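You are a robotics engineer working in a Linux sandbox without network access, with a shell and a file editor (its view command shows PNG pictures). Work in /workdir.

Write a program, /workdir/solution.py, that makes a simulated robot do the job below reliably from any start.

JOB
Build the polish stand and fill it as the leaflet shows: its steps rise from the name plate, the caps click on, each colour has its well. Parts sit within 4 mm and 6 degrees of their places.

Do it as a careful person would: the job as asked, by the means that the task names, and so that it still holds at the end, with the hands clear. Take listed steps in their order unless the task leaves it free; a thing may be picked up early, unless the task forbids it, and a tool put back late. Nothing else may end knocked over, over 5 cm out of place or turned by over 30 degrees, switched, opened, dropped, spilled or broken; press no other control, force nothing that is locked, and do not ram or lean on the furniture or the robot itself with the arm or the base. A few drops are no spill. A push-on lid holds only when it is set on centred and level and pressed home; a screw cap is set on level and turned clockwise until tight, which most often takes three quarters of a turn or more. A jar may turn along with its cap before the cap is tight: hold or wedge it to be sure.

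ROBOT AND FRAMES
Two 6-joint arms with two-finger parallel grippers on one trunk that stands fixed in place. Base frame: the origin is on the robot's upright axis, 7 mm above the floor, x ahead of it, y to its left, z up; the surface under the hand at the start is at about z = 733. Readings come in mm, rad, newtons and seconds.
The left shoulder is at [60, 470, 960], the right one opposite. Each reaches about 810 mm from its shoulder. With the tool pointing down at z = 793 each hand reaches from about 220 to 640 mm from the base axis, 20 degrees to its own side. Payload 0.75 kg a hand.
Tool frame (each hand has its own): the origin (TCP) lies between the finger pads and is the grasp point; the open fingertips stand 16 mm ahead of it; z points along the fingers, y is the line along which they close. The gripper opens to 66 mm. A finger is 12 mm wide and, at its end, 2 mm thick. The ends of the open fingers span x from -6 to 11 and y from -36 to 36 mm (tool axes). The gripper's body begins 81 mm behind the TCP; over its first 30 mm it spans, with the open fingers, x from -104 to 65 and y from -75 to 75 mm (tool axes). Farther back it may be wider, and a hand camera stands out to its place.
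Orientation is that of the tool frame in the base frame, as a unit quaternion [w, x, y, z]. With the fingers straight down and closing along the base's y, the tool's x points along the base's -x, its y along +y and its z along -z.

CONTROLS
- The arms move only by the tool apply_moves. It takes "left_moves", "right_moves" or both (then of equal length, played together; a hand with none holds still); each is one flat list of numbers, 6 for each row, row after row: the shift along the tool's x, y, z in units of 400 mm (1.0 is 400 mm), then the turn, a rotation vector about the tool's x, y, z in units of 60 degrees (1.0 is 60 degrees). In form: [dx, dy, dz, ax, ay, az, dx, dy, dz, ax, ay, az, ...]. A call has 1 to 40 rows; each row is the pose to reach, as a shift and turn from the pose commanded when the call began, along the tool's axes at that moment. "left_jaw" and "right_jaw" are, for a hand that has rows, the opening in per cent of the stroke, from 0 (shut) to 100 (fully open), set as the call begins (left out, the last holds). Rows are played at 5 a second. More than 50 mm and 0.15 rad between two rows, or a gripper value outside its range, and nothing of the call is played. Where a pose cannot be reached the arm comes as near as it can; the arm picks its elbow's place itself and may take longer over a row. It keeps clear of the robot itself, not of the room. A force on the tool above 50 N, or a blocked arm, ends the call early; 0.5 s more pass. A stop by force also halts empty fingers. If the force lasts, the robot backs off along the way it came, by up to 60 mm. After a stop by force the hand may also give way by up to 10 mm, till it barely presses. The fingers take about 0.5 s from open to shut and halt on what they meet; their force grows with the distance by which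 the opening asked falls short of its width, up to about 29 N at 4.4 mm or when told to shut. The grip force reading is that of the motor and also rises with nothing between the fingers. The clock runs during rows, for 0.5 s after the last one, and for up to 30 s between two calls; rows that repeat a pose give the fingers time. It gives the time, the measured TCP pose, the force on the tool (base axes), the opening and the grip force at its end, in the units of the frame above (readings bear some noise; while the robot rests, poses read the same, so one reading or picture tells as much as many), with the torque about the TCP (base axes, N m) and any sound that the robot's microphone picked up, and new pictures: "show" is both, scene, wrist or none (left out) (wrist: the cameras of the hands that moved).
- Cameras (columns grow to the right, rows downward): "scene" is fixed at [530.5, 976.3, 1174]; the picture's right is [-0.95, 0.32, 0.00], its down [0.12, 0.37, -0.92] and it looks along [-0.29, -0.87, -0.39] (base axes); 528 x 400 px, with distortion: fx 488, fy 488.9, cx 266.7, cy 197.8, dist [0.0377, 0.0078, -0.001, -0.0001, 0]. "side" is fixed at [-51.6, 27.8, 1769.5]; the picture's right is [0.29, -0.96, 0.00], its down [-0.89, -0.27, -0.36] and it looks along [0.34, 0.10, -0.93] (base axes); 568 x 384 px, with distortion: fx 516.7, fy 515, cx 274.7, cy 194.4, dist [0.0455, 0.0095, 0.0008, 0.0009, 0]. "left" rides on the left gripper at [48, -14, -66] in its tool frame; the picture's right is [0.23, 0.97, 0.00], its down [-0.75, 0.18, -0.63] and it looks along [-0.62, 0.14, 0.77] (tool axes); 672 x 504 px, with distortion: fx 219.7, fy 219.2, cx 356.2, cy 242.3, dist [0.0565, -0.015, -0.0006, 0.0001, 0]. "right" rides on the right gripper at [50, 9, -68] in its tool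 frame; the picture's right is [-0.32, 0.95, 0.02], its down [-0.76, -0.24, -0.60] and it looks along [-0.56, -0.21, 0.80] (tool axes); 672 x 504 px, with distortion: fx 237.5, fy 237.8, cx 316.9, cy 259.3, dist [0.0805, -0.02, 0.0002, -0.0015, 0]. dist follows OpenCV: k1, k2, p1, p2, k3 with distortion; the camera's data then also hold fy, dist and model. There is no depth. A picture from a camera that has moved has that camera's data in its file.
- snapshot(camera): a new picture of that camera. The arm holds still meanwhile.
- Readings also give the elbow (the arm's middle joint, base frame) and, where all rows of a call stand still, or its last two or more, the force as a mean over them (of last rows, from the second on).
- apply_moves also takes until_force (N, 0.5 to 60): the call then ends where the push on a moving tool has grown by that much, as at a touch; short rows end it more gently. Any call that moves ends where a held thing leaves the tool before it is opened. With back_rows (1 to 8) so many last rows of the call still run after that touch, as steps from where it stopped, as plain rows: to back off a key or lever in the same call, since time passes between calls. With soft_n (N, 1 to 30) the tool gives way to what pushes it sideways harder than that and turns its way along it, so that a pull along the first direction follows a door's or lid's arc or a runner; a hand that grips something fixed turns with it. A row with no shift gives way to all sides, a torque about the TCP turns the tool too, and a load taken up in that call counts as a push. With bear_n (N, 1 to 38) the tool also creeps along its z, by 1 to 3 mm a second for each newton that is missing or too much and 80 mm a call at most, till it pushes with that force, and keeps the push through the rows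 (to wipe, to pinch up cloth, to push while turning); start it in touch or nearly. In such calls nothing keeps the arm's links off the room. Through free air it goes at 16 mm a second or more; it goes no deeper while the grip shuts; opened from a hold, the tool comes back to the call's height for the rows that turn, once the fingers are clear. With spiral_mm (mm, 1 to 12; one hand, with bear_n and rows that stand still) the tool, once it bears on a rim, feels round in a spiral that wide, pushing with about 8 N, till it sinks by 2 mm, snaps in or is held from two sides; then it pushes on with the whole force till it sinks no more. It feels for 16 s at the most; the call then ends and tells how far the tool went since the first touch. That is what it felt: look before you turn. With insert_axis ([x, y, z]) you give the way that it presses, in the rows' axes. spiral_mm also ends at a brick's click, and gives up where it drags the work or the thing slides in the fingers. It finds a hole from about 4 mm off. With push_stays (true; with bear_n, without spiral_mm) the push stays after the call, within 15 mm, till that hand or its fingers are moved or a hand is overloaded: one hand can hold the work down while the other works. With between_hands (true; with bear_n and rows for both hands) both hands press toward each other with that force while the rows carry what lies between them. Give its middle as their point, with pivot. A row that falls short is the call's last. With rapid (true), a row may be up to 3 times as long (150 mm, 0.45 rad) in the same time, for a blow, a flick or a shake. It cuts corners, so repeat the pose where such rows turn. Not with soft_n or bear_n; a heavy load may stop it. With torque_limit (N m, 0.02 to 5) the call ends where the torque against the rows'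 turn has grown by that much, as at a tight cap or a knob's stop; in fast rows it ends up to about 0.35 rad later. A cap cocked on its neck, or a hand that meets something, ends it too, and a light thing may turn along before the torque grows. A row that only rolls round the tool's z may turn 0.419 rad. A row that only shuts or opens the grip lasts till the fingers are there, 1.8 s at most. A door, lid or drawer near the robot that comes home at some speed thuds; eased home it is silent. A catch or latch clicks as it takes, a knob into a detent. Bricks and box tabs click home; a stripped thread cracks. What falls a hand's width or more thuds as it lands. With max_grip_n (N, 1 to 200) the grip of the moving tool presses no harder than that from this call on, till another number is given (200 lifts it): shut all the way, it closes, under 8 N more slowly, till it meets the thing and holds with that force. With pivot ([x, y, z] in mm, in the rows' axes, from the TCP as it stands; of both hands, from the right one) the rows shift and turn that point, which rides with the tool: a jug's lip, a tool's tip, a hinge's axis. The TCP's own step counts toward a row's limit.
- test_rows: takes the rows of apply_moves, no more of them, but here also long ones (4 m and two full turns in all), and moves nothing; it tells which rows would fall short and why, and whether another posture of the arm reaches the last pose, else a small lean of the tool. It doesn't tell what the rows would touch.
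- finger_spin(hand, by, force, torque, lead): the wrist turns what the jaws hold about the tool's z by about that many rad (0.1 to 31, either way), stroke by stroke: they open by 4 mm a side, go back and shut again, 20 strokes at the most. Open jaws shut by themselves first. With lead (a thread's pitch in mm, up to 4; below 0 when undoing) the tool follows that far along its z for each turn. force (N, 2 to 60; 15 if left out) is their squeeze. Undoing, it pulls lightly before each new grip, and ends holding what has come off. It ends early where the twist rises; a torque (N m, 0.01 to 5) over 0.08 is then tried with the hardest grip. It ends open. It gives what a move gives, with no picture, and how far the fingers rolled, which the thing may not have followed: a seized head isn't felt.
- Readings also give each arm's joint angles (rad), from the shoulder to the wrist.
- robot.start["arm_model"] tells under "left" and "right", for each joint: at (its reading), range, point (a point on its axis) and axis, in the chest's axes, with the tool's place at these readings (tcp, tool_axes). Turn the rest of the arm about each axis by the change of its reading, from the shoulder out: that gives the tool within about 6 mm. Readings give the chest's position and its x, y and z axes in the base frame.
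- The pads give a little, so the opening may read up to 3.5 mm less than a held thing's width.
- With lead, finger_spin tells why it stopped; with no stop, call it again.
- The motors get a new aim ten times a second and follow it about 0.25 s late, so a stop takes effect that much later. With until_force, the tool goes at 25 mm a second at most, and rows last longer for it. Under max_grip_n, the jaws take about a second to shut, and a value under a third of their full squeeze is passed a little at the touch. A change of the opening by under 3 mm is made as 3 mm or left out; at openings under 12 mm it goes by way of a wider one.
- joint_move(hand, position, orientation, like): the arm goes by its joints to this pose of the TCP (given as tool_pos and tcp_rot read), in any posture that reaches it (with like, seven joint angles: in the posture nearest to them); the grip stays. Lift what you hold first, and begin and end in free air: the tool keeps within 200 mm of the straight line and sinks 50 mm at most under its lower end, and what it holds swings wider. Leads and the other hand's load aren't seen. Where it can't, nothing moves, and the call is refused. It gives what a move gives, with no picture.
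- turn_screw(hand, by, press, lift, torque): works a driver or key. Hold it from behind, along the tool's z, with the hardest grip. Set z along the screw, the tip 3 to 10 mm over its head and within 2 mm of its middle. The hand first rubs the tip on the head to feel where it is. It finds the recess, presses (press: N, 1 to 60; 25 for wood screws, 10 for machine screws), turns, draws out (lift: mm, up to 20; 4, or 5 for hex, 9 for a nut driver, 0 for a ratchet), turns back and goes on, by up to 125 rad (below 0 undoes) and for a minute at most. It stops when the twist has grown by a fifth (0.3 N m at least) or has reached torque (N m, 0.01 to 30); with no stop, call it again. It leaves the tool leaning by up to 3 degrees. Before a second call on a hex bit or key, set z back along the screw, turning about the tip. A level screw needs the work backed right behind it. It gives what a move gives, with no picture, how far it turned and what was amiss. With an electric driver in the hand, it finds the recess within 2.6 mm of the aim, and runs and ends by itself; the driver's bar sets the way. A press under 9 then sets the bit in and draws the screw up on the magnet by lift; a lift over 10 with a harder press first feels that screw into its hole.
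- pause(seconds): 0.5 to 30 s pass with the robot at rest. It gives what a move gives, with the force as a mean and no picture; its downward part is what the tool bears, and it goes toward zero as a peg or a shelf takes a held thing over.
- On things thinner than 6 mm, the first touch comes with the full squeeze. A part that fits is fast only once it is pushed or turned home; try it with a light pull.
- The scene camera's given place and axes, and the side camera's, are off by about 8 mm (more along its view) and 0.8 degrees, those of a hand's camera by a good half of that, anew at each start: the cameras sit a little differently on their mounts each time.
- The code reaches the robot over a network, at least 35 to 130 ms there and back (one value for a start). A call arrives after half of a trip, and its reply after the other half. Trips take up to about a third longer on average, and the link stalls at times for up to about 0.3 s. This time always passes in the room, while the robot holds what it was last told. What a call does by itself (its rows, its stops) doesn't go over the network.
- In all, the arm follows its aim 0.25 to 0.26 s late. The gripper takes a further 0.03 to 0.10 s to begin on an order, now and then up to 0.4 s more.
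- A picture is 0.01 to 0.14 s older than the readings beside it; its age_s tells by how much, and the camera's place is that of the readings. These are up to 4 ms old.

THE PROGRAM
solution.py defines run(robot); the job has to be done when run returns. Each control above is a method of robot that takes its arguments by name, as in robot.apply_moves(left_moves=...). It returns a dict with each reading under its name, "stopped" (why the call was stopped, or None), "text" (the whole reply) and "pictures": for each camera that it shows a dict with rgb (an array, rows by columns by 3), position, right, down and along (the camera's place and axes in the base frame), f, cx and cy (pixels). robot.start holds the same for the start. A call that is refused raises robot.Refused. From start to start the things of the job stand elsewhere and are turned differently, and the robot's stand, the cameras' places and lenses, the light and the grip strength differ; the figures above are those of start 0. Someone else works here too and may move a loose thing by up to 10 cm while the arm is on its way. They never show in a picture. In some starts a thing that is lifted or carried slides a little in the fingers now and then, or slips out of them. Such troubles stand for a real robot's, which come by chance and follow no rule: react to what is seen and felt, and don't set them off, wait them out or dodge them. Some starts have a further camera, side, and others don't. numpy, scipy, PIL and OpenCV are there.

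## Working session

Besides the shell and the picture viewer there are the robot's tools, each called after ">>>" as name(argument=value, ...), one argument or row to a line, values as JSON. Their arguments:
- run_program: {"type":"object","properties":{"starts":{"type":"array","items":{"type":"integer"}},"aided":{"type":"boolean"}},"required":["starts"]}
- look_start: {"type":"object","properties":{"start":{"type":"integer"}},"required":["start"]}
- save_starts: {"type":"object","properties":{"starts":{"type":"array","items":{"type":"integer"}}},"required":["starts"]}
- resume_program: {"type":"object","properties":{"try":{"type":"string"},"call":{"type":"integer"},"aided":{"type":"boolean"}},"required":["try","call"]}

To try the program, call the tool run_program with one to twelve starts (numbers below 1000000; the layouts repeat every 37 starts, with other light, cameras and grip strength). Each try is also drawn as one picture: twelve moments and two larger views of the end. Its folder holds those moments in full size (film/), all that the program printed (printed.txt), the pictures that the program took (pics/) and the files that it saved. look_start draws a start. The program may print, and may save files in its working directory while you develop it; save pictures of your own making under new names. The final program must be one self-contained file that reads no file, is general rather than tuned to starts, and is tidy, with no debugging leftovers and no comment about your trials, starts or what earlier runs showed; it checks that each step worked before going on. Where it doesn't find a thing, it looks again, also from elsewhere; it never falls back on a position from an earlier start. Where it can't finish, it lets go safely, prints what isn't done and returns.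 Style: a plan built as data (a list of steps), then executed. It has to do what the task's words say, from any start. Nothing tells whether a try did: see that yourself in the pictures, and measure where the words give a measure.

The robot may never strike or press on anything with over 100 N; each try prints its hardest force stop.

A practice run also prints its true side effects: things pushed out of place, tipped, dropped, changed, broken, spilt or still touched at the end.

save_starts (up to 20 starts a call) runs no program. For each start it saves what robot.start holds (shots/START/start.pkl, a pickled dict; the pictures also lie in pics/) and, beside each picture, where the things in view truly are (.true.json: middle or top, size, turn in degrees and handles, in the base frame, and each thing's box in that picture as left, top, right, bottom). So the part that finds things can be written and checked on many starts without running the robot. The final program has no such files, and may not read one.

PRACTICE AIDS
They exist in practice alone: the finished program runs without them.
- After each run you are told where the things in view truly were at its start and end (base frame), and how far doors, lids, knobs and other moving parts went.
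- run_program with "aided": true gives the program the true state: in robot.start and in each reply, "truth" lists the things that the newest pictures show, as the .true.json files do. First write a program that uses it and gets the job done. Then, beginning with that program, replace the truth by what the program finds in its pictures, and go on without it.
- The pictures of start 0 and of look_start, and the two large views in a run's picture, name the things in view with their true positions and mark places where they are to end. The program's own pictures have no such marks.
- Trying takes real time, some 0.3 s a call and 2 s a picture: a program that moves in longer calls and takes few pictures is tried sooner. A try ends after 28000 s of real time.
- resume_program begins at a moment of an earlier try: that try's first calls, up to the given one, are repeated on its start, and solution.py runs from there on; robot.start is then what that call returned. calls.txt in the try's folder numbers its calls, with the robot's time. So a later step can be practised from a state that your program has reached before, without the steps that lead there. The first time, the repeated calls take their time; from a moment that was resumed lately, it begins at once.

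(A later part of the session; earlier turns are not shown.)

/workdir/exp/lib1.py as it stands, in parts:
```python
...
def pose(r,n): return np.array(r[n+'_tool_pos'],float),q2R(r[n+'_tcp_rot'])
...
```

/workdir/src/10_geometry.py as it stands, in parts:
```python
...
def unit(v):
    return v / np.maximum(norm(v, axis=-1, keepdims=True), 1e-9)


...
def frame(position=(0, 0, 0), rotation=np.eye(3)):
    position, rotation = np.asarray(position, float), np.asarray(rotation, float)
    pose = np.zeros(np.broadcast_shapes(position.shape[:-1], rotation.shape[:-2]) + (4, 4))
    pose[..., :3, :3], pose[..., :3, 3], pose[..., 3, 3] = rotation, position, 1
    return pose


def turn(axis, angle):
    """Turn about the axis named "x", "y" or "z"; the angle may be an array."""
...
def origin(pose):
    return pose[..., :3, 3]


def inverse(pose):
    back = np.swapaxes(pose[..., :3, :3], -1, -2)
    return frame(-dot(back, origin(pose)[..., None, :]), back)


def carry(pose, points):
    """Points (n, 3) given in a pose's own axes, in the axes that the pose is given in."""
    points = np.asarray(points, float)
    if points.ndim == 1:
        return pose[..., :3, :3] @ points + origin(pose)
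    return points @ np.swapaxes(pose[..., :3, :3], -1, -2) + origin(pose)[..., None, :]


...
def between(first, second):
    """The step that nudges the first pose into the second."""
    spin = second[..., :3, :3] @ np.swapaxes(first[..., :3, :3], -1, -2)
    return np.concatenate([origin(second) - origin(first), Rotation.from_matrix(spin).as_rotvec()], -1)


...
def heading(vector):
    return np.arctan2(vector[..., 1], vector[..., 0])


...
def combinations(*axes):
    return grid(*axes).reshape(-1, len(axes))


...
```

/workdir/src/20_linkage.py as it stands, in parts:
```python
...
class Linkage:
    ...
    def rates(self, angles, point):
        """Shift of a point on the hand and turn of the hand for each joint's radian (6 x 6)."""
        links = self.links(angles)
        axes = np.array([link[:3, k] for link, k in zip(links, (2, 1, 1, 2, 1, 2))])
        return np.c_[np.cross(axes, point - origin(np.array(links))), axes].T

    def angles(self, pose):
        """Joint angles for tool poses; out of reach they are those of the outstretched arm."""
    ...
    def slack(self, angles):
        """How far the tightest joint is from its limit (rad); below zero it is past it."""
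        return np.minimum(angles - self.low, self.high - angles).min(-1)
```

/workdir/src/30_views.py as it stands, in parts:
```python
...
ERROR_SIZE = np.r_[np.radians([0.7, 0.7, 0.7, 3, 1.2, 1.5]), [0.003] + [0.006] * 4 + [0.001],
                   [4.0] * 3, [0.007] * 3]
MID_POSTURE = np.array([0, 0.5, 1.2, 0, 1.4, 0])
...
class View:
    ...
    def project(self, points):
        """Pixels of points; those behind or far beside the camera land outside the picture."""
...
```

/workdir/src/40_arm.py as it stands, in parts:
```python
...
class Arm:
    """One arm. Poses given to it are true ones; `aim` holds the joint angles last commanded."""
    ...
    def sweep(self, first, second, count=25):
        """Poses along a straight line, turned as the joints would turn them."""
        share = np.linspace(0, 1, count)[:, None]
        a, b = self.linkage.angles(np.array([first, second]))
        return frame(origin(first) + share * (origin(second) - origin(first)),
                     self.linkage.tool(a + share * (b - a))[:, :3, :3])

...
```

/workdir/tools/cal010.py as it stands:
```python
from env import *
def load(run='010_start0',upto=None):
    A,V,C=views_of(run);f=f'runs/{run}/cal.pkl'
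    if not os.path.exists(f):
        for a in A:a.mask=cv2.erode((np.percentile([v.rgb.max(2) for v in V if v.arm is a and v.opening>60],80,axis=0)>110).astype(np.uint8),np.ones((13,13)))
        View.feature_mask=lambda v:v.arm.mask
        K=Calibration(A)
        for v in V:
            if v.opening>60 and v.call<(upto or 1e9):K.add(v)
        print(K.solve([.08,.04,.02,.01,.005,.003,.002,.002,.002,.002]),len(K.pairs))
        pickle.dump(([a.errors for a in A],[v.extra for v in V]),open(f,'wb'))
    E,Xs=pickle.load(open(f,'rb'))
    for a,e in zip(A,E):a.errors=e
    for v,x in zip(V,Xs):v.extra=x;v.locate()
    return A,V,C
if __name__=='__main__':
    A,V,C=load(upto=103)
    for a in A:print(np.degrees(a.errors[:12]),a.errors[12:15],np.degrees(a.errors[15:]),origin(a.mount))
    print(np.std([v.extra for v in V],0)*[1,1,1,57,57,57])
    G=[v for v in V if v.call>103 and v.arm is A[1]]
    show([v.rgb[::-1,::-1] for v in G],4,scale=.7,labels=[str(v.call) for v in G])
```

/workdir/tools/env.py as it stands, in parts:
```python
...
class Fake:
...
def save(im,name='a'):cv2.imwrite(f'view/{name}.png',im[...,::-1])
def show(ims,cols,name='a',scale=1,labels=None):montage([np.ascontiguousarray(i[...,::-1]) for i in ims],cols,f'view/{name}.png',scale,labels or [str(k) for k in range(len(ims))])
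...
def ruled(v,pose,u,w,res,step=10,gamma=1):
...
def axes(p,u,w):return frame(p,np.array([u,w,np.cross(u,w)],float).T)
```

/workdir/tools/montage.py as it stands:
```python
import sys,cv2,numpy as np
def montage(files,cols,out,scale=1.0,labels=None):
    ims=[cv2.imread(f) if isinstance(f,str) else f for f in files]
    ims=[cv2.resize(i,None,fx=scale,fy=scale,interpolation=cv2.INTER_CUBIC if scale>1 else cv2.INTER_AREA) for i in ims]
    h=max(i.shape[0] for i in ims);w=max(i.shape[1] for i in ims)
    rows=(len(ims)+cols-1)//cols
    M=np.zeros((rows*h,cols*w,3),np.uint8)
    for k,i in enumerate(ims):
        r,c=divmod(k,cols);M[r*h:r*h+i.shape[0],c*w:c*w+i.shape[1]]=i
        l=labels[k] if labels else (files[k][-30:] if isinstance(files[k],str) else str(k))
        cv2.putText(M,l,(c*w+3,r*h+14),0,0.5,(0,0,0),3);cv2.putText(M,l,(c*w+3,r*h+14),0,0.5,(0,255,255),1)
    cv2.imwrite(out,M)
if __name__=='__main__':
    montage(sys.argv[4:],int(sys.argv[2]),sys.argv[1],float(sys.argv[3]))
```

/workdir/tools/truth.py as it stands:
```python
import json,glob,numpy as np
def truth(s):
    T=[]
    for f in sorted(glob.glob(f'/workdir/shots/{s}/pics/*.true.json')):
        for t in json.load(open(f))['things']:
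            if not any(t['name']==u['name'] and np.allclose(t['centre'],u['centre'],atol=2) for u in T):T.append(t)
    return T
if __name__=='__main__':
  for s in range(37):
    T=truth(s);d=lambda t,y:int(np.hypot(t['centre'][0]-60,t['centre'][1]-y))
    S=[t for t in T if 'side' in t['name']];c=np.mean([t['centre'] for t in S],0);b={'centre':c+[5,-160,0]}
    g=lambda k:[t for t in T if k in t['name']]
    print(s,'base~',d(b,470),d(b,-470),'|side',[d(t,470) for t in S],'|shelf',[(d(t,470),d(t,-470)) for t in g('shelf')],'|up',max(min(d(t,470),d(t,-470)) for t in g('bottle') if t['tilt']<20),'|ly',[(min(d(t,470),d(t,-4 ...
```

View /workdir/view/a.png

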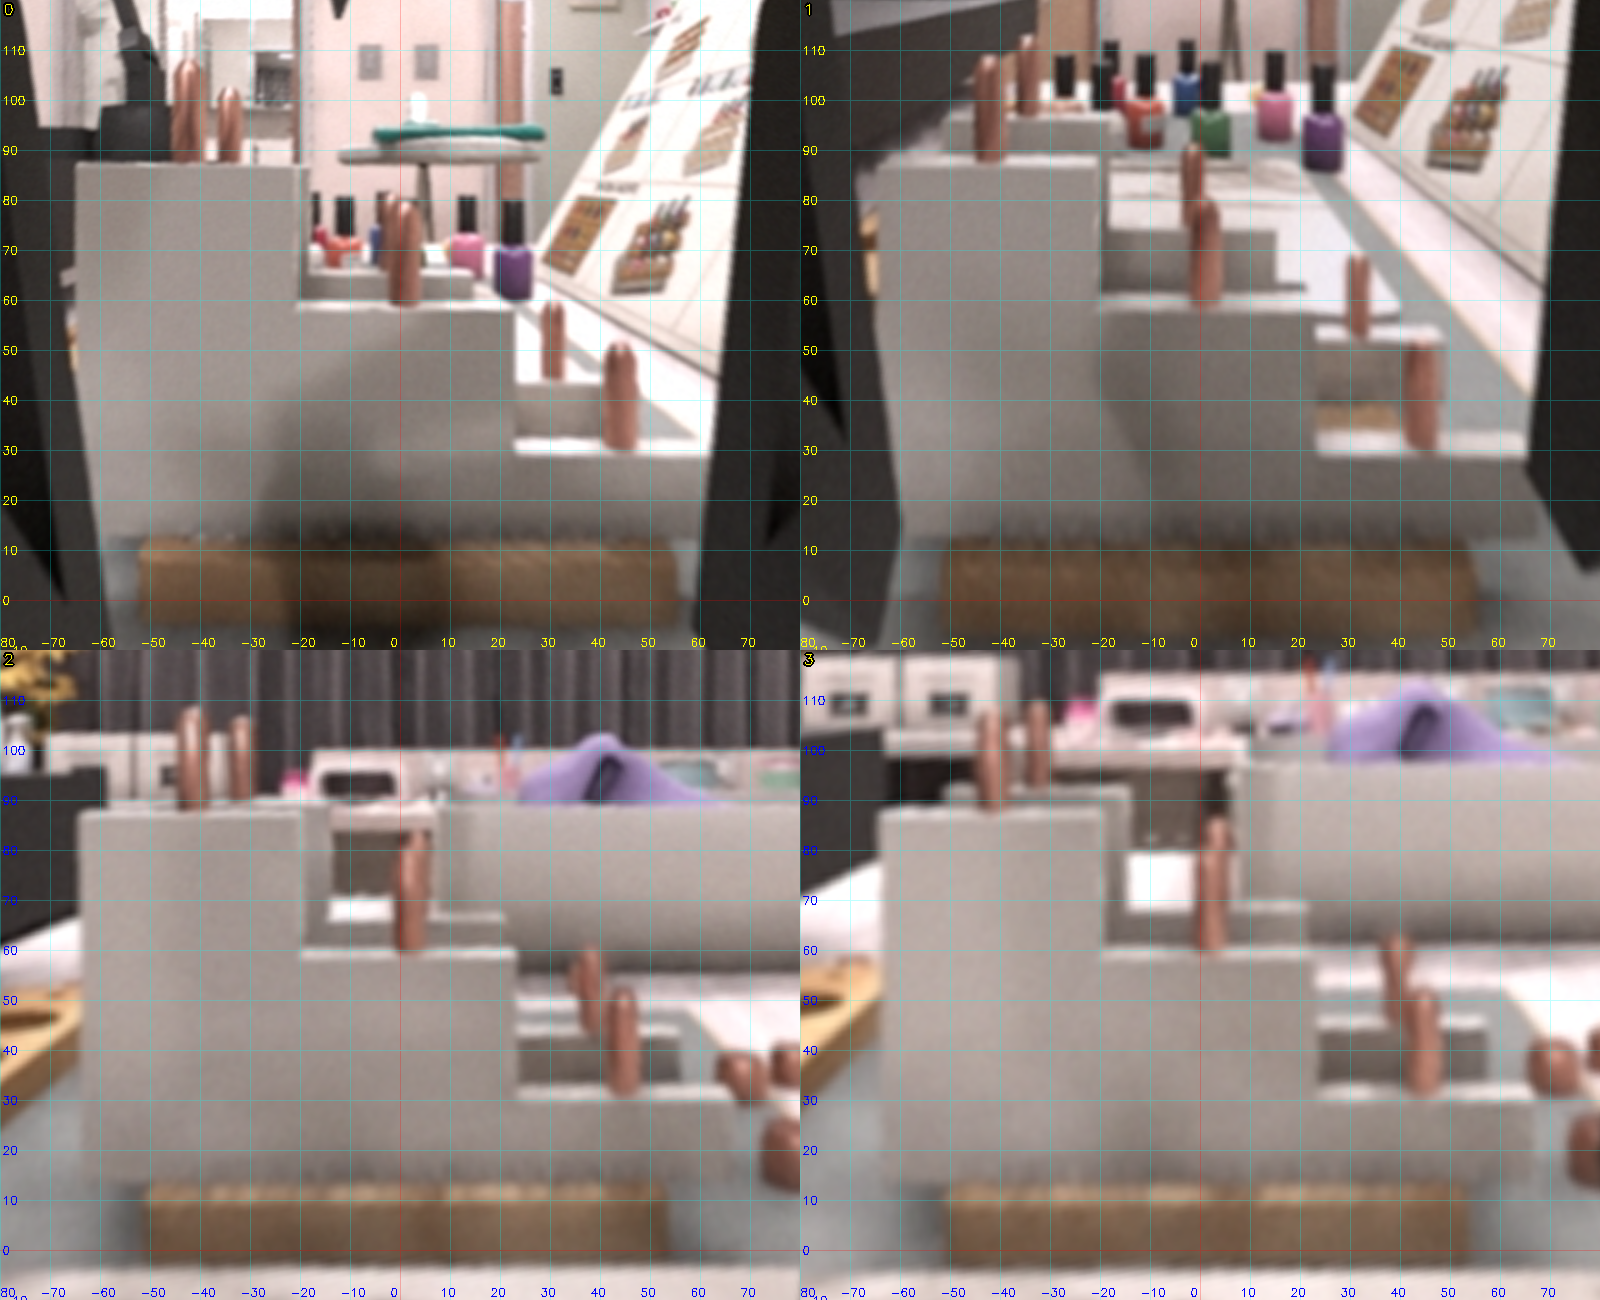

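```bash
cd /workdir && ./py - <<'E'
from cal010 import *
A,V,C=load();W={v.call:v for v in V}
ims=[]
for c in(25,29,33):ims.append(ruled(W[c],axes([355,158,755],-Y,X),(-110,110),(85,-85),.36))
ims.append(ruled(W[62],axes([217,368,756],-Y,X),(-110,110),(40,-40),.36))
ims.append(ruled(W[62],axes([217,368,756],-Y,X),(-100,-10),(30,-30),.15,5))
ims.append(ruled(W[31],axes([355,158,755],X,Y),(-60,60),(-50,-110),.2,5))
show(ims,3)
ims=[W[c].rgb[::-1,::-1][120:] for c in(52,54,57,60,90,92,95,97,103)]
show(ims,3,'b',.9)
E
```

```text
(no output)
```

View /workdir/view/a.png

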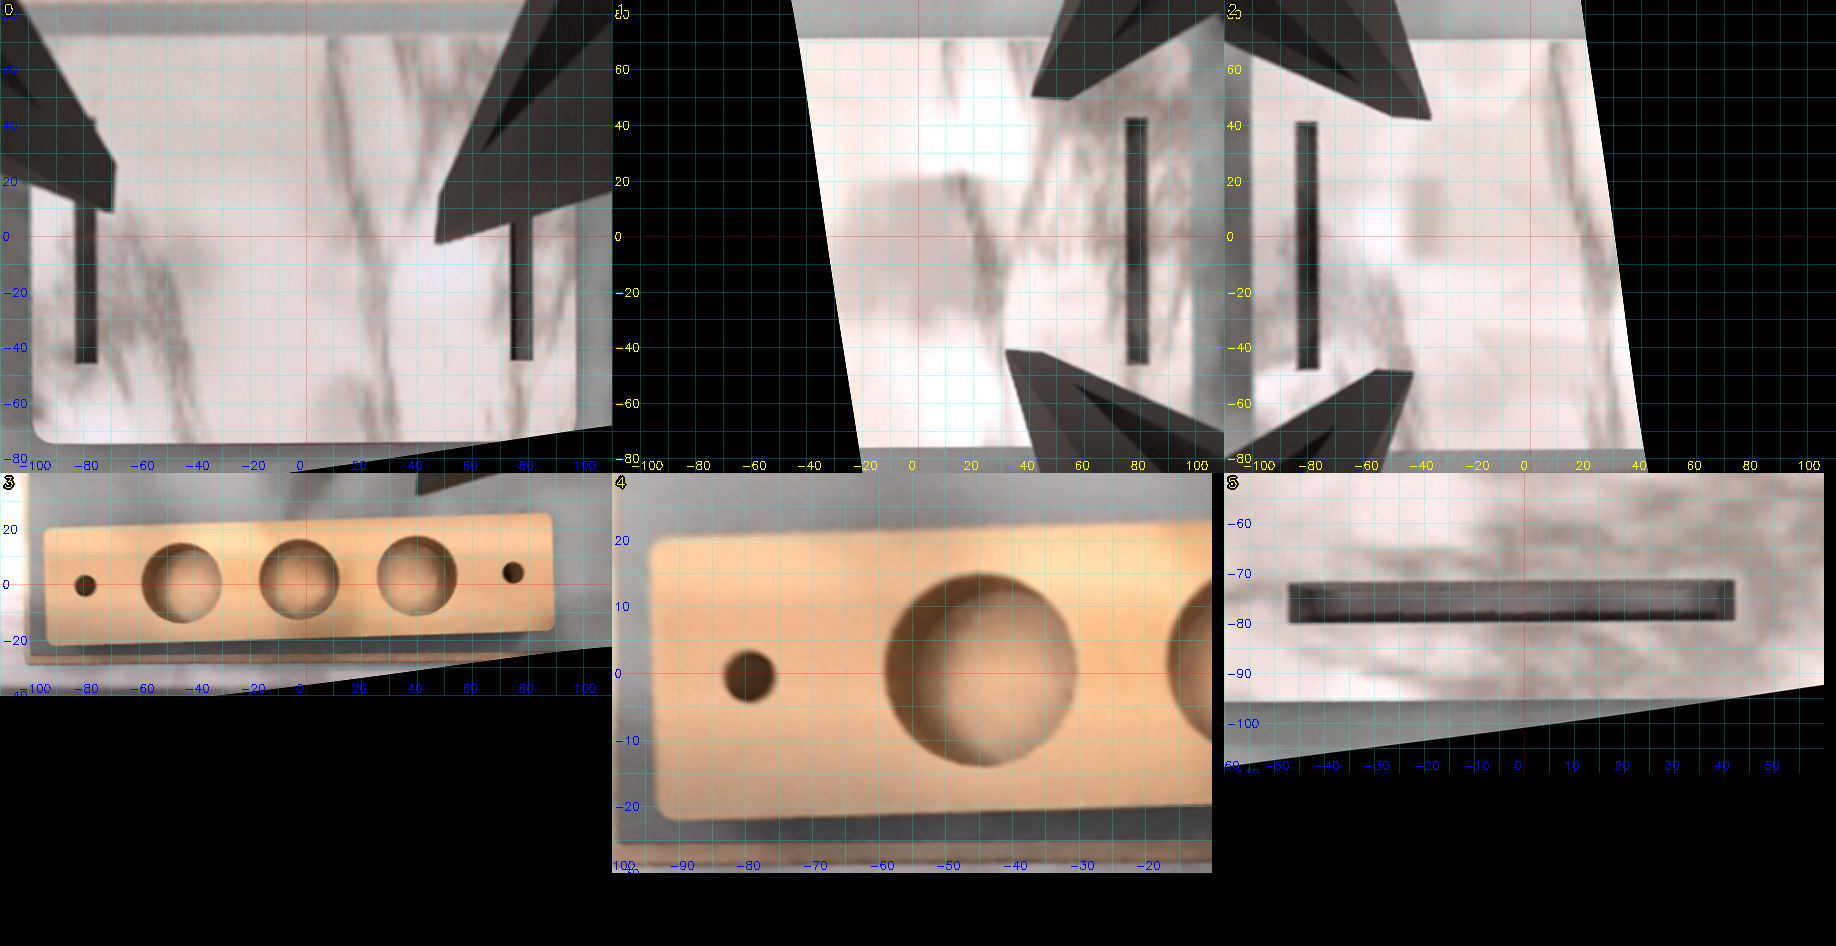

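View /workdir/view/b.png

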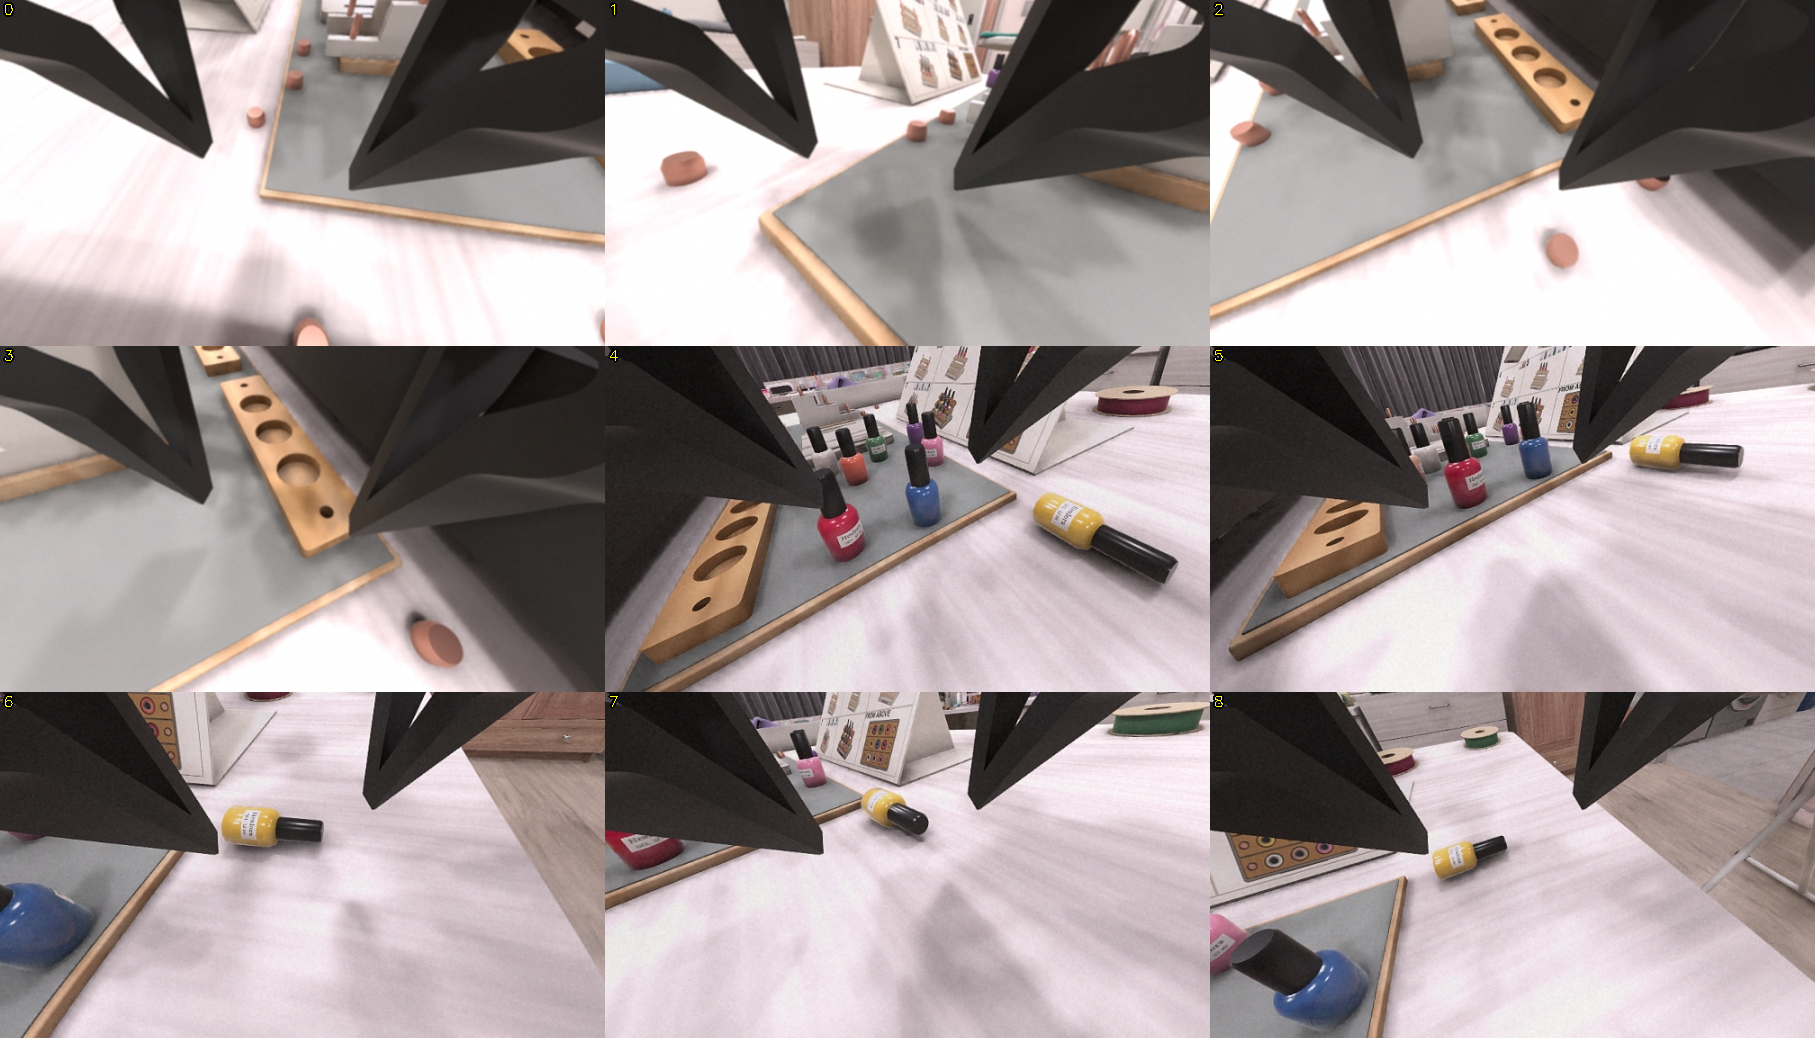

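```bash
cd /workdir
./py - <<'E'
from cal010 import *
A,V,C=load();W={v.call:v for v in V}
F=np.array([(x,t,z) for z,xs,ts in((16,(-2,10),(0,2)),(-28,(-22,22),(0,22)),(-45,(-28,28),(0,28)),(-72,(-19,19),(0,27))) for x in xs for t in ts],float)
ims=[]
for c in(52,128,130,95):
    v=W[c];im=v.rgb.copy();im=(255*(im/255.)**.6).astype(np.uint8)
    for s in(1,-1):
        uv=v.project(carry(v.tool,(F+[0,v.opening/2,0])*[1,s,1])).astype(np.float32)
        cv2.polylines(im,[(cv2.convexHull(uv)*16).astype(np.int32)],True,(255,0,0),1,cv2.LINE_AA,4)
    ims.append(im[::-1,::-1]);print(v.opening)
show(ims,2,scale=1.1)
ims=[]
def facing(v,p,up=Z):
    u=unit(np.cross(p-v.eye,up));return axes(p,u,up)
for c,p in((92,[307,-138,743]),(92,[373,-146,743])):ims.append(ruled(W[c],facing(W[c],np.array(p)),(-22,22),(78,-12),.15,5))
ims.append(ruled(W[95],facing(W[95],np.array([451,-231+33.5,747]),-Y),(-22,22),(78,-12),.15,5))
ims.append(ruled(W[54],facing(W[54],np.array([515,490,733.5])),(-22,22),(30,-12),.15,5))
im=np.hstack([np.pad(i,((0,600-len(i)),(0,0),(0,0))) for i in ims])
im2=np.hstack([ruled(W[c],axes([x,0,0],Y,Z),(-100,700),(900,680),1.36,50,.5) for c,x in((60,180),(109,180))])
save(np.vstack([im,np.pad(im2,((0,0),(0,max(0,im.shape[1]-im2.shape[1])),(0,0)))[:,:im.shape[1]]]),'b')
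E
```

```text
65.9
9.9
30.1
65.9
```

View /workdir/view/a.png

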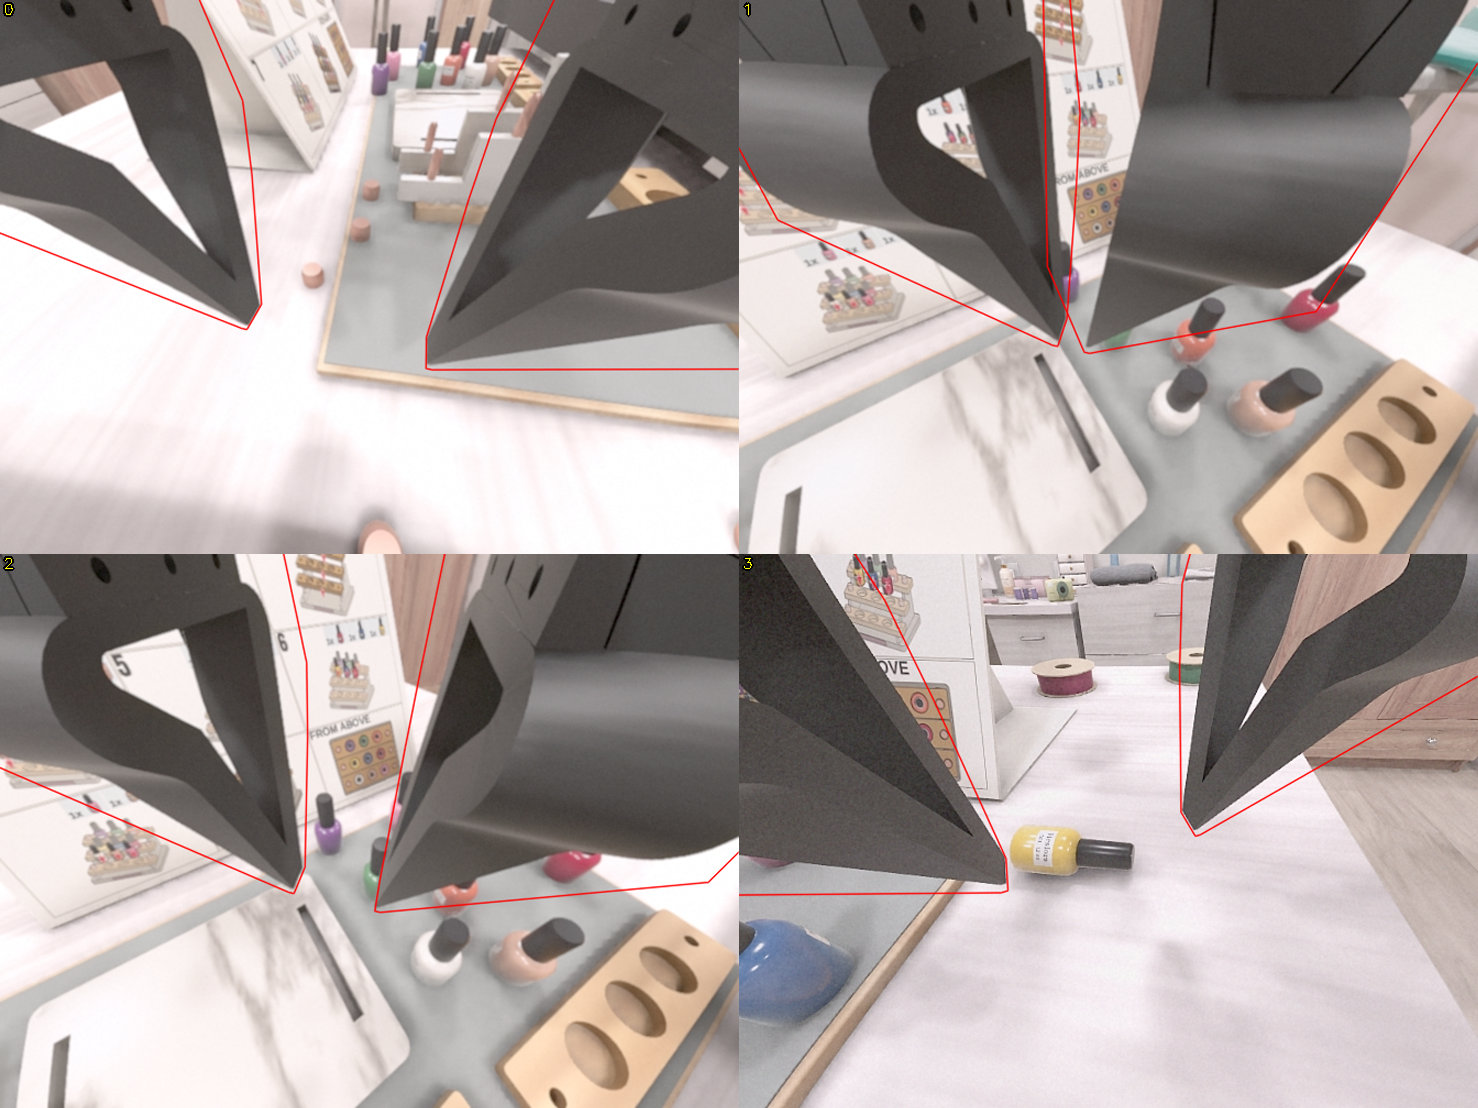

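View /workdir/view/b.png

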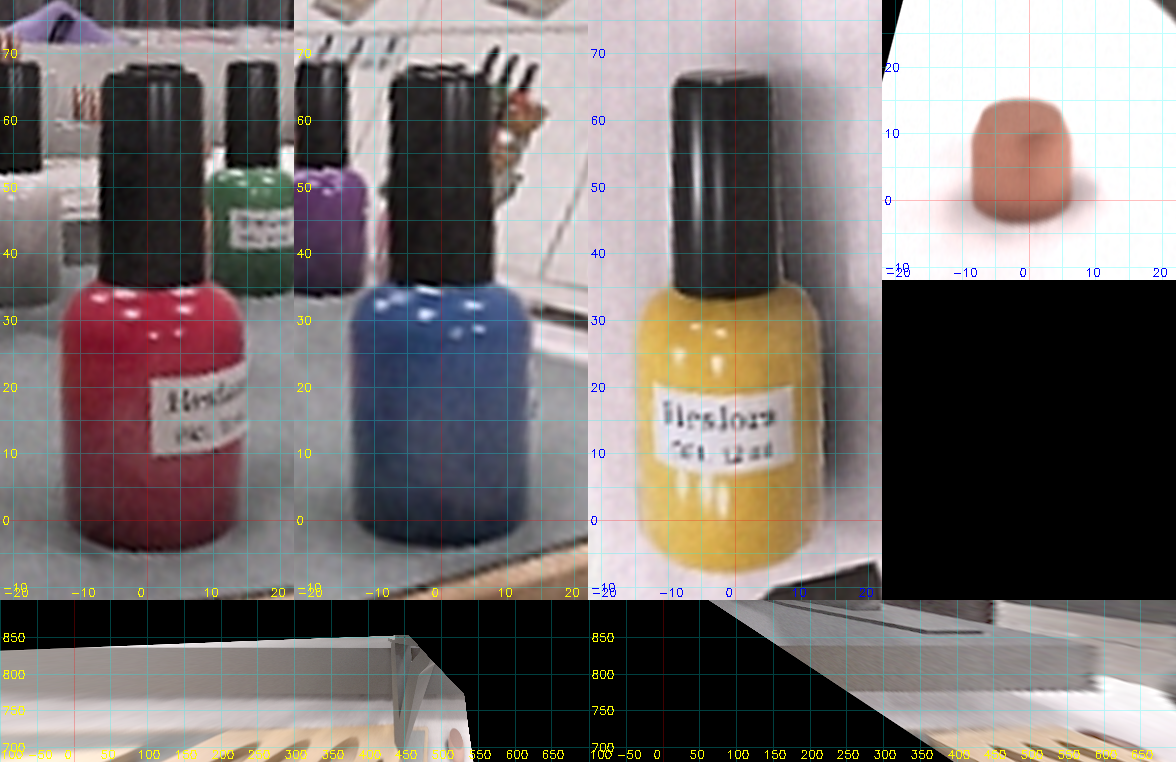

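```bash
cd /workdir && cat > src/25_shapes.py <<'E'
# ---------------------------------------------------------------- shapes

def prism_distance(points, half, radius):
    """Signed distance from an upright box with rounded corners, or from a cylinder."""
    x, y = abs(points[..., 0]) - (half[0] - radius), abs(points[..., 1]) - (half[1] - radius)
    flat = np.hypot(np.maximum(x, 0), np.maximum(y, 0)) + np.minimum(np.maximum(x, y), 0) - radius
    tall = abs(points[..., 2]) - half[2]
    return np.hypot(np.maximum(flat, 0), np.maximum(tall, 0)) + np.minimum(np.maximum(flat, tall), 0)


def box_points(xs, ys, zs, spacing):
    """Points on the faces of a box."""
    ticks = [np.linspace(a, b, int(np.ceil(abs(b - a) / spacing)) + 1) for a, b in (xs, ys, zs)]
    points = combinations(*ticks)
    return points[((points == points[0]) | (points == points[-1])).any(1)]


def finger_points():
    """A finger's surface; y counts outward from its pad."""
    #         z, pad from and to x, back from and to x, thickness
    cuts = np.array([(-72, -19, 19, -19, 19, 27), (-45, -19, 19, -28, 28, 27),
                     (-28, -15, 17, -21, 22, 21), (16, -2, 10, -2, 10, 2)], float)
    points = []
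    for z in (16, 12, 8, 3, -2, -8, -14, -21, -28, -36, -45, -54, -63, -72):
        a, b, c, d, thick = (np.interp(z, cuts[:, 0], column) for column in cuts.T[1:])
        ring = np.array([(a, 0, z), (b, 0, z), (d, thick, z), (c, thick, z), (a, 0, z)])
        for start, end in zip(ring, ring[1:]):
            points.extend(np.linspace(start, end, int(norm(end - start) / (7 - z / 9)) + 2)[:-1])
    return np.array(points)


FINGER = finger_points()
PALM = np.r_[box_points((-25, 25), (-75, 75), (-98, -72), 14),
             box_points((-104, -55), (-22, 22), (-135, -96), 17),
             box_points((-35, 35), (-35, 35), (-230, -130), 35)]


def fingers(opening):
    return [(FINGER + Y * opening / 2) * [1, side, 1] for side in (1, -1)]


def hand_points(opening, mount):
    camera = carry(mount, box_points((-9, 9), (-9, 9), (-22, -2), 10))
    return np.concatenate(fingers(opening) + [PALM, camera])
E
cat > tools/opt_survey.py <<'E'
from env import *
st=pickle.load(open('shots/0/start.pkl','rb'));R=Fake([(0,0,st)]);L,Rr=A=[Arm(R,n) for n in('left','right')]
def pointing(position,yaw=0,tilt=0,spin=0):return frame(position)@turn('z',np.radians(yaw))@turn('y',np.pi-np.radians(tilt))@turn('z',np.radians(spin))
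along=unit(np.array([-.58,0,.8]));mount=frame([51,0,-67],np.array([Y,np.cross(along,Y),along]).T)
H=hand_points(66,mount);print(len(H))
rng=np.random.default_rng(int(sys.argv[1]));N=int(sys.argv[2])
cells=combinations(np.arange(200,721,40),np.arange(-480,721,40),[760])
wt=np.where((abs(cells[:,1]-80)<420)&(cells[:,0]<690),1,.5)
f=270;mask=np.ones((504,672),np.uint8)
def proj(P,cam):
    c=carry(inverse(cam),P);return c[:,:2]/np.maximum(c[:,2:],1e-3)*f+[336,252]
for F in fingers(66):cv2.fillConvexPoly(mask,cv2.convexHull(proj(F,mount).astype(np.int32)),0)
mask=cv2.erode(mask,np.ones((25,25)),borderValue=0)
def seen(P):
    cam=P@mount;uv=proj(cells,cam);ok=mask[np.clip(uv[:,1],0,503).astype(int),np.clip(uv[:,0],0,671).astype(int)]>0
    d=origin(cam)-cells;r=norm(d,axis=1);d=d/r[:,None]
    ok&=cells[:,0]+d[:,0]/d[:,2]*75>185
    w=ok*np.minimum(1,(270/r)**2)*(d[:,2]>.45)
    return w[:,None,None]*(np.eye(3)-d[:,:,None]*d[:,None])
def gauge(p):
    G=np.zeros((6,7));G[:3,:3]=np.eye(3);G[:3,3:6]=np.cross(np.eye(3),p-[400,0,800]).T;G[3:,3:6]=np.eye(3);G[:3,6]=p-[400,0,800];return G
def sens(k,P,cam=True):
    a=A[k];q=a.linkage.angles(P);T=P@mount if cam else P;J=a.linkage.rates(q,origin(T));S=np.zeros((6,43))
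    S[:,18*k:18*k+18]=np.c_[J,J*(q-MID_POSTURE),np.kron(np.eye(2),T[:3,:3])*cam];S[:,36:]=gauge(origin(T));return S
def ok(P,m=.2):
    q=L.linkage.angles(P);return L.linkage.slack(q)>m and abs(q[3])<1.4
mir=lambda c:pointing((c[0],-c[1],c[2]),-c[3],c[4],-c[5])
cand=[]
while len(cand)<3000:
    p=np.round([rng.uniform(220,500),rng.uniform(-80,620),rng.uniform(920,1020)],-1)
    c=np.r_[p,np.round(np.array([np.degrees(heading(p-L.linkage.shoulder))+rng.uniform(-90,90),rng.uniform(-35,45),rng.uniform(-180,180)])/5)*5]
    P=pointing(c[:3],*c[3:]);h=carry(P,H)
    if not ok(P) or h[:,2].min()<900 or((h[:,0]>470+(h[:,2]-735)*.5)&(h[:,2]<1040)).any():continue
    S=np.r_[sens(0,P),sens(1,mir(c))]/np.tile([.5]*3+[.0015]*3,2)[:,None];V=seen(P)+seen(mir(c))
    if np.trace(V,axis1=1,axis2=2).sum()<60:continue
    cand.append((c,V,S.T@S))
W=np.zeros((43,43));n=0
while n<200:
    p=np.array([rng.uniform(250,620),rng.uniform(-100,500),rng.uniform(760,880)]);c=np.r_[p,np.degrees(heading(p-L.linkage.shoulder))+rng.uniform(-70,70),rng.uniform(-30,50),rng.choice([0,0,180])]
    P=pointing(c[:3],*c[3:])
    if ok(P,.05):
        for S in(sens(0,P,0),sens(1,mir(c),0)):S=S*np.array([1,1,1,80,80,80])[:,None];W+=S.T@S/400
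        n+=1
I0=np.diag(np.r_[np.tile(ERROR_SIZE,2)**-2,[1e-6]*7]);Vs=np.array([c[1] for c in cand]);Is=np.array([c[2] for c in cand])
def cost(V,I):
    V=V+.08*np.eye(3);a,b,c,d,e,g=V[...,0,0],V[...,1,1],V[...,2,2],V[...,0,1],V[...,0,2],V[...,1,2]
    tr=(a*b-d*d+a*c-e*e+b*c-g*g)/(a*b*c+2*d*e*g-a*g*g-b*e*e-c*d*d)
    return (tr*wt).mean(-1),np.einsum('...ij,ij',np.linalg.inv(I+I0),W)
sel=list(rng.choice(len(cand),N))
for it in range(N*4):
    sel.pop(0);a,b=cost(Vs[sel].sum(0)+Vs,Is[sel].sum(0)+Is);sel.append(int(np.argmin(a+1.0*b)))
print(cost(Vs[sel].sum(0),Is[sel].sum(0)))
print((np.trace(Vs[sel].sum(0),axis1=1,axis2=2)/2).reshape(14,-1)[::-2,::-2].round().astype(int))
Ps=[pointing([330,470,1060])]+[pointing(cand[k][0][:3],*cand[k][0][3:]) for k in sel]
def t(a,b):
    s=L.sweep(a,b);d=between(s[:-1],s[1:]);return np.maximum(norm(d[:,:3],axis=1)/45,norm(d[:,3:],axis=1)/.135).sum()/5+100*(L.linkage.slack(L.linkage.angles(s)).min()<.1)
D=np.array([[t(a,b) for a in Ps] for b in Ps]);o=list(range(N+1))+[0];tl=lambda o:D[o[:-1],o[1:]].sum()
for it in range(40000):
    i,j=sorted(rng.integers(1,N+1,2));o2=o[:i]+o[i:j+1][::-1]+o[j+1:]
    if tl(o2)<tl(o)+rng.exponential(1-it/40000+1e-3)*.5:o=o2
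print(tl(o),[tuple(int(x) for x in cand[sel[k-1]][0]) for k in o[1:-1]])
E
time ./py tools/opt_survey.py 0 18; ./py - <<'E'
from cal010 import *
A,V,C=load()
S=sorted([v for v in V if v.call<104 and v.eye[2]>900],key=lambda v:-v.pose[:3,2]@unit([180,v.eye[1],833]-v.eye))
show([ruled(v,axes([0,0,833],Y,X),(v.eye[1]-100,v.eye[1]+100),(230,130),.5,10,.5) for v in S[:8]],4,labels=[str(v.eye.round()) for v in S[:8]])
E
```

```text
588
(np.float64(1.0481463687408892), np.float64(0.4745553530229616))
[[1 1 1 2 3 4 3 3 3 4 3 3 3 4 3 2]
 [1 3 3 3 4 5 5 4 6 6 6 4 5 5 4 3]
 [2 3 4 5 6 5 5 7 6 8 6 7 5 5 6 5]
 [2 4 4 6 5 6 5 6 6 6 6 6 5 6 5 6]
 [2 4 5 6 6 8 6 7 6 8 6 7 6 8 6 6]
 [2 5 4 5 5 6 6 8 6 8 6 8 6 6 5 5]
 [2 3 4 5 3 5 7 6 6 6 6 6 7 5 3 5]]
26.186160238482174 [(490, 590, 950, -55, 15, -20), (430, 610, 960, 10, -25, 65), (240, 580, 950, 40, 30, 140), (240, 580, 950, 40, 30, 140), (500, 500, 990, -50, 10, 95), (380, 350, 960, -20, 40, 125), (450, 200, 980, 25, 40, -165), (450, 200, 980, 25, 40, -165), (500, 50, 960, 0, 40, -175), (440, -40, 980, -80, 25, 50), (460, 230, 990, -25, -15, 40), (230, 170, 1000, -80, 20, -80), (240, 40, 930, -95, 25, -105), (490, 490, 970, -45, 40, 160), (500, 120, 950, -90, 45, 125), (470, 330, 990, -75, -30, 165), (250, 370, 940, 40, 35, 15), (260, 260, 980, -85, -25, -90)]
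real	0m21.692s
user	0m19.713s
sys	0m1.939s
```

View /workdir/view/a.png

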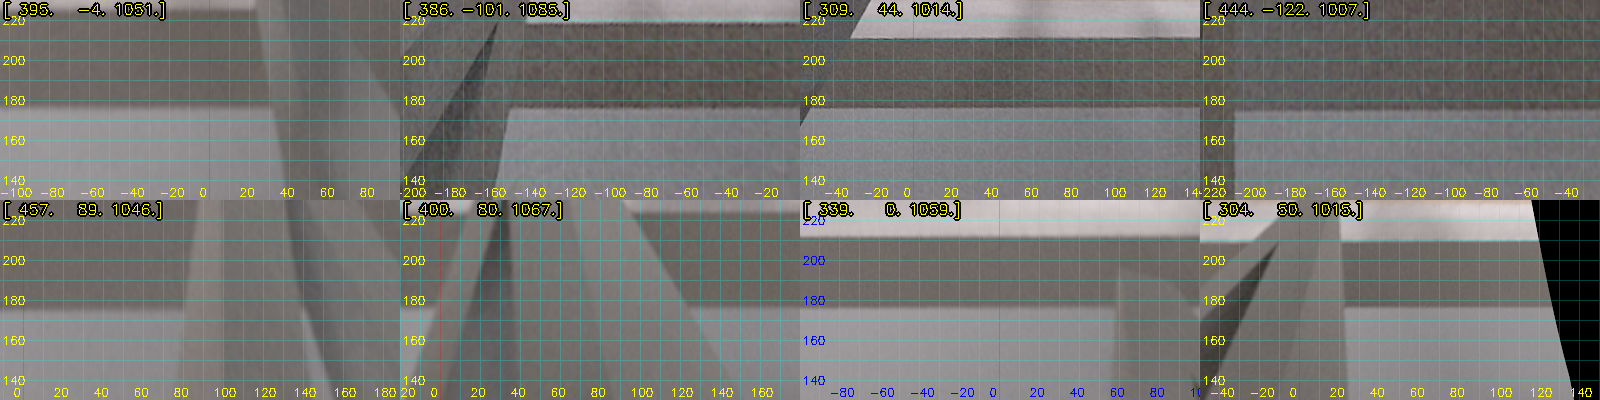

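```bash
cd /workdir && sed -i 's/sel.append(int(np.argmin(a+1.0\*b)))/c=a+b;c[sel]=99;sel.append(int(np.argmin(c)))/; s/rng.uniform(220,500)/rng.uniform(220,480)/' tools/opt_survey.py && ./py tools/opt_survey.py 1 18 > /tmp/s1 & cd /workdir; sleep 1; ./py tools/opt_survey.py 2 18 > /tmp/s2; wait; cat /tmp/s1 /tmp/s2
```

```text
588
(np.float64(1.0849168690942392), np.float64(0.45863462798205235))
[[1 1 2 2 2 3 3 2 3 3 3 2 3 3 2 2]
 [1 3 3 4 4 6 4 5 5 6 5 5 4 6 4 4]
 [1 3 5 5 6 6 6 6 7 9 7 6 6 6 6 5]
 [3 2 5 5 6 6 5 6 6 7 6 6 5 6 6 5]
 [3 3 5 5 5 6 6 6 7 5 7 6 6 6 5 5]
 [1 3 5 4 5 5 6 7 7 7 7 7 6 5 5 4]
 [1 2 4 5 5 6 4 6 6 6 6 6 4 6 5 5]]
29.29304924916322 [(370, 470, 940, 90, 45, 0), (480, 390, 950, -80, -10, 155), (460, 540, 940, -20, 40, 150), (260, 200, 970, -90, 25, -100), (420, 150, 960, -130, 40, -115), (270, -80, 950, -95, 10, -90), (360, 140, 940, -105, -25, -45), (220, 380, 950, 50, 40, 130), (240, 420, 990, 10, 40, 100), (470, -20, 1010, -50, 40, 130), (470, -50, 930, -10, 45, -180), (480, 170, 960, 15, 35, -145), (480, 320, 950, 20, 25, -150), (480, 400, 1010, -45, 20, 110), (470, 460, 950, 75, -35, -175), (360, 620, 1010, 25, 40, 95), (440, 620, 940, 25, -25, 65), (260, 620, 1010, 120, 5, 135)]
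588
(np.float64(1.0762649377048512), np.float64(0.4657269422623317))
[[1 2 2 2 2 2 3 3 3 3 3 3 3 2 2 2]
 [2 3 3 3 3 4 5 4 5 5 5 4 5 4 3 3]
 [2 3 4 5 4 5 6 6 6 6 6 6 6 5 4 5]
 [2 3 3 5 6 8 6 5 7 9 7 5 6 8 6 5]
 [2 4 4 4 5 5 5 7 7 9 7 7 5 5 5 4]
 [3 3 5 4 5 6 5 6 6 9 6 6 5 6 5 4]
 [2 3 3 3 5 4 5 5 6 7 6 5 5 4 5 3]]
29.955434055437383 [(230, 520, 940, 95, 0, 110), (470, 380, 970, 25, -25, 75), (480, 620, 990, 100, -35, 160), (460, 590, 980, -65, -5, 0), (450, 610, 1010, 20, 35, 105), (290, 620, 970, 5, 30, 105), (470, 310, 960, -20, 40, 105), (460, 10, 980, -25, 45, 170), (230, 250, 980, 0, 40, -115), (460, -40, 990, -70, 30, 75), (230, 280, 960, 15, 35, 120), (450, 230, 980, -75, -15, -10), (220, -20, 970, -115, -10, -110), (420, 80, 950, -130, 40, -125), (270, 100, 970, -75, 45, -110), (470, 550, 930, -5, -30, -175), (450, 410, 960, -85, -30, 165), (480, 290, 970, -60, 10, -125)]
```

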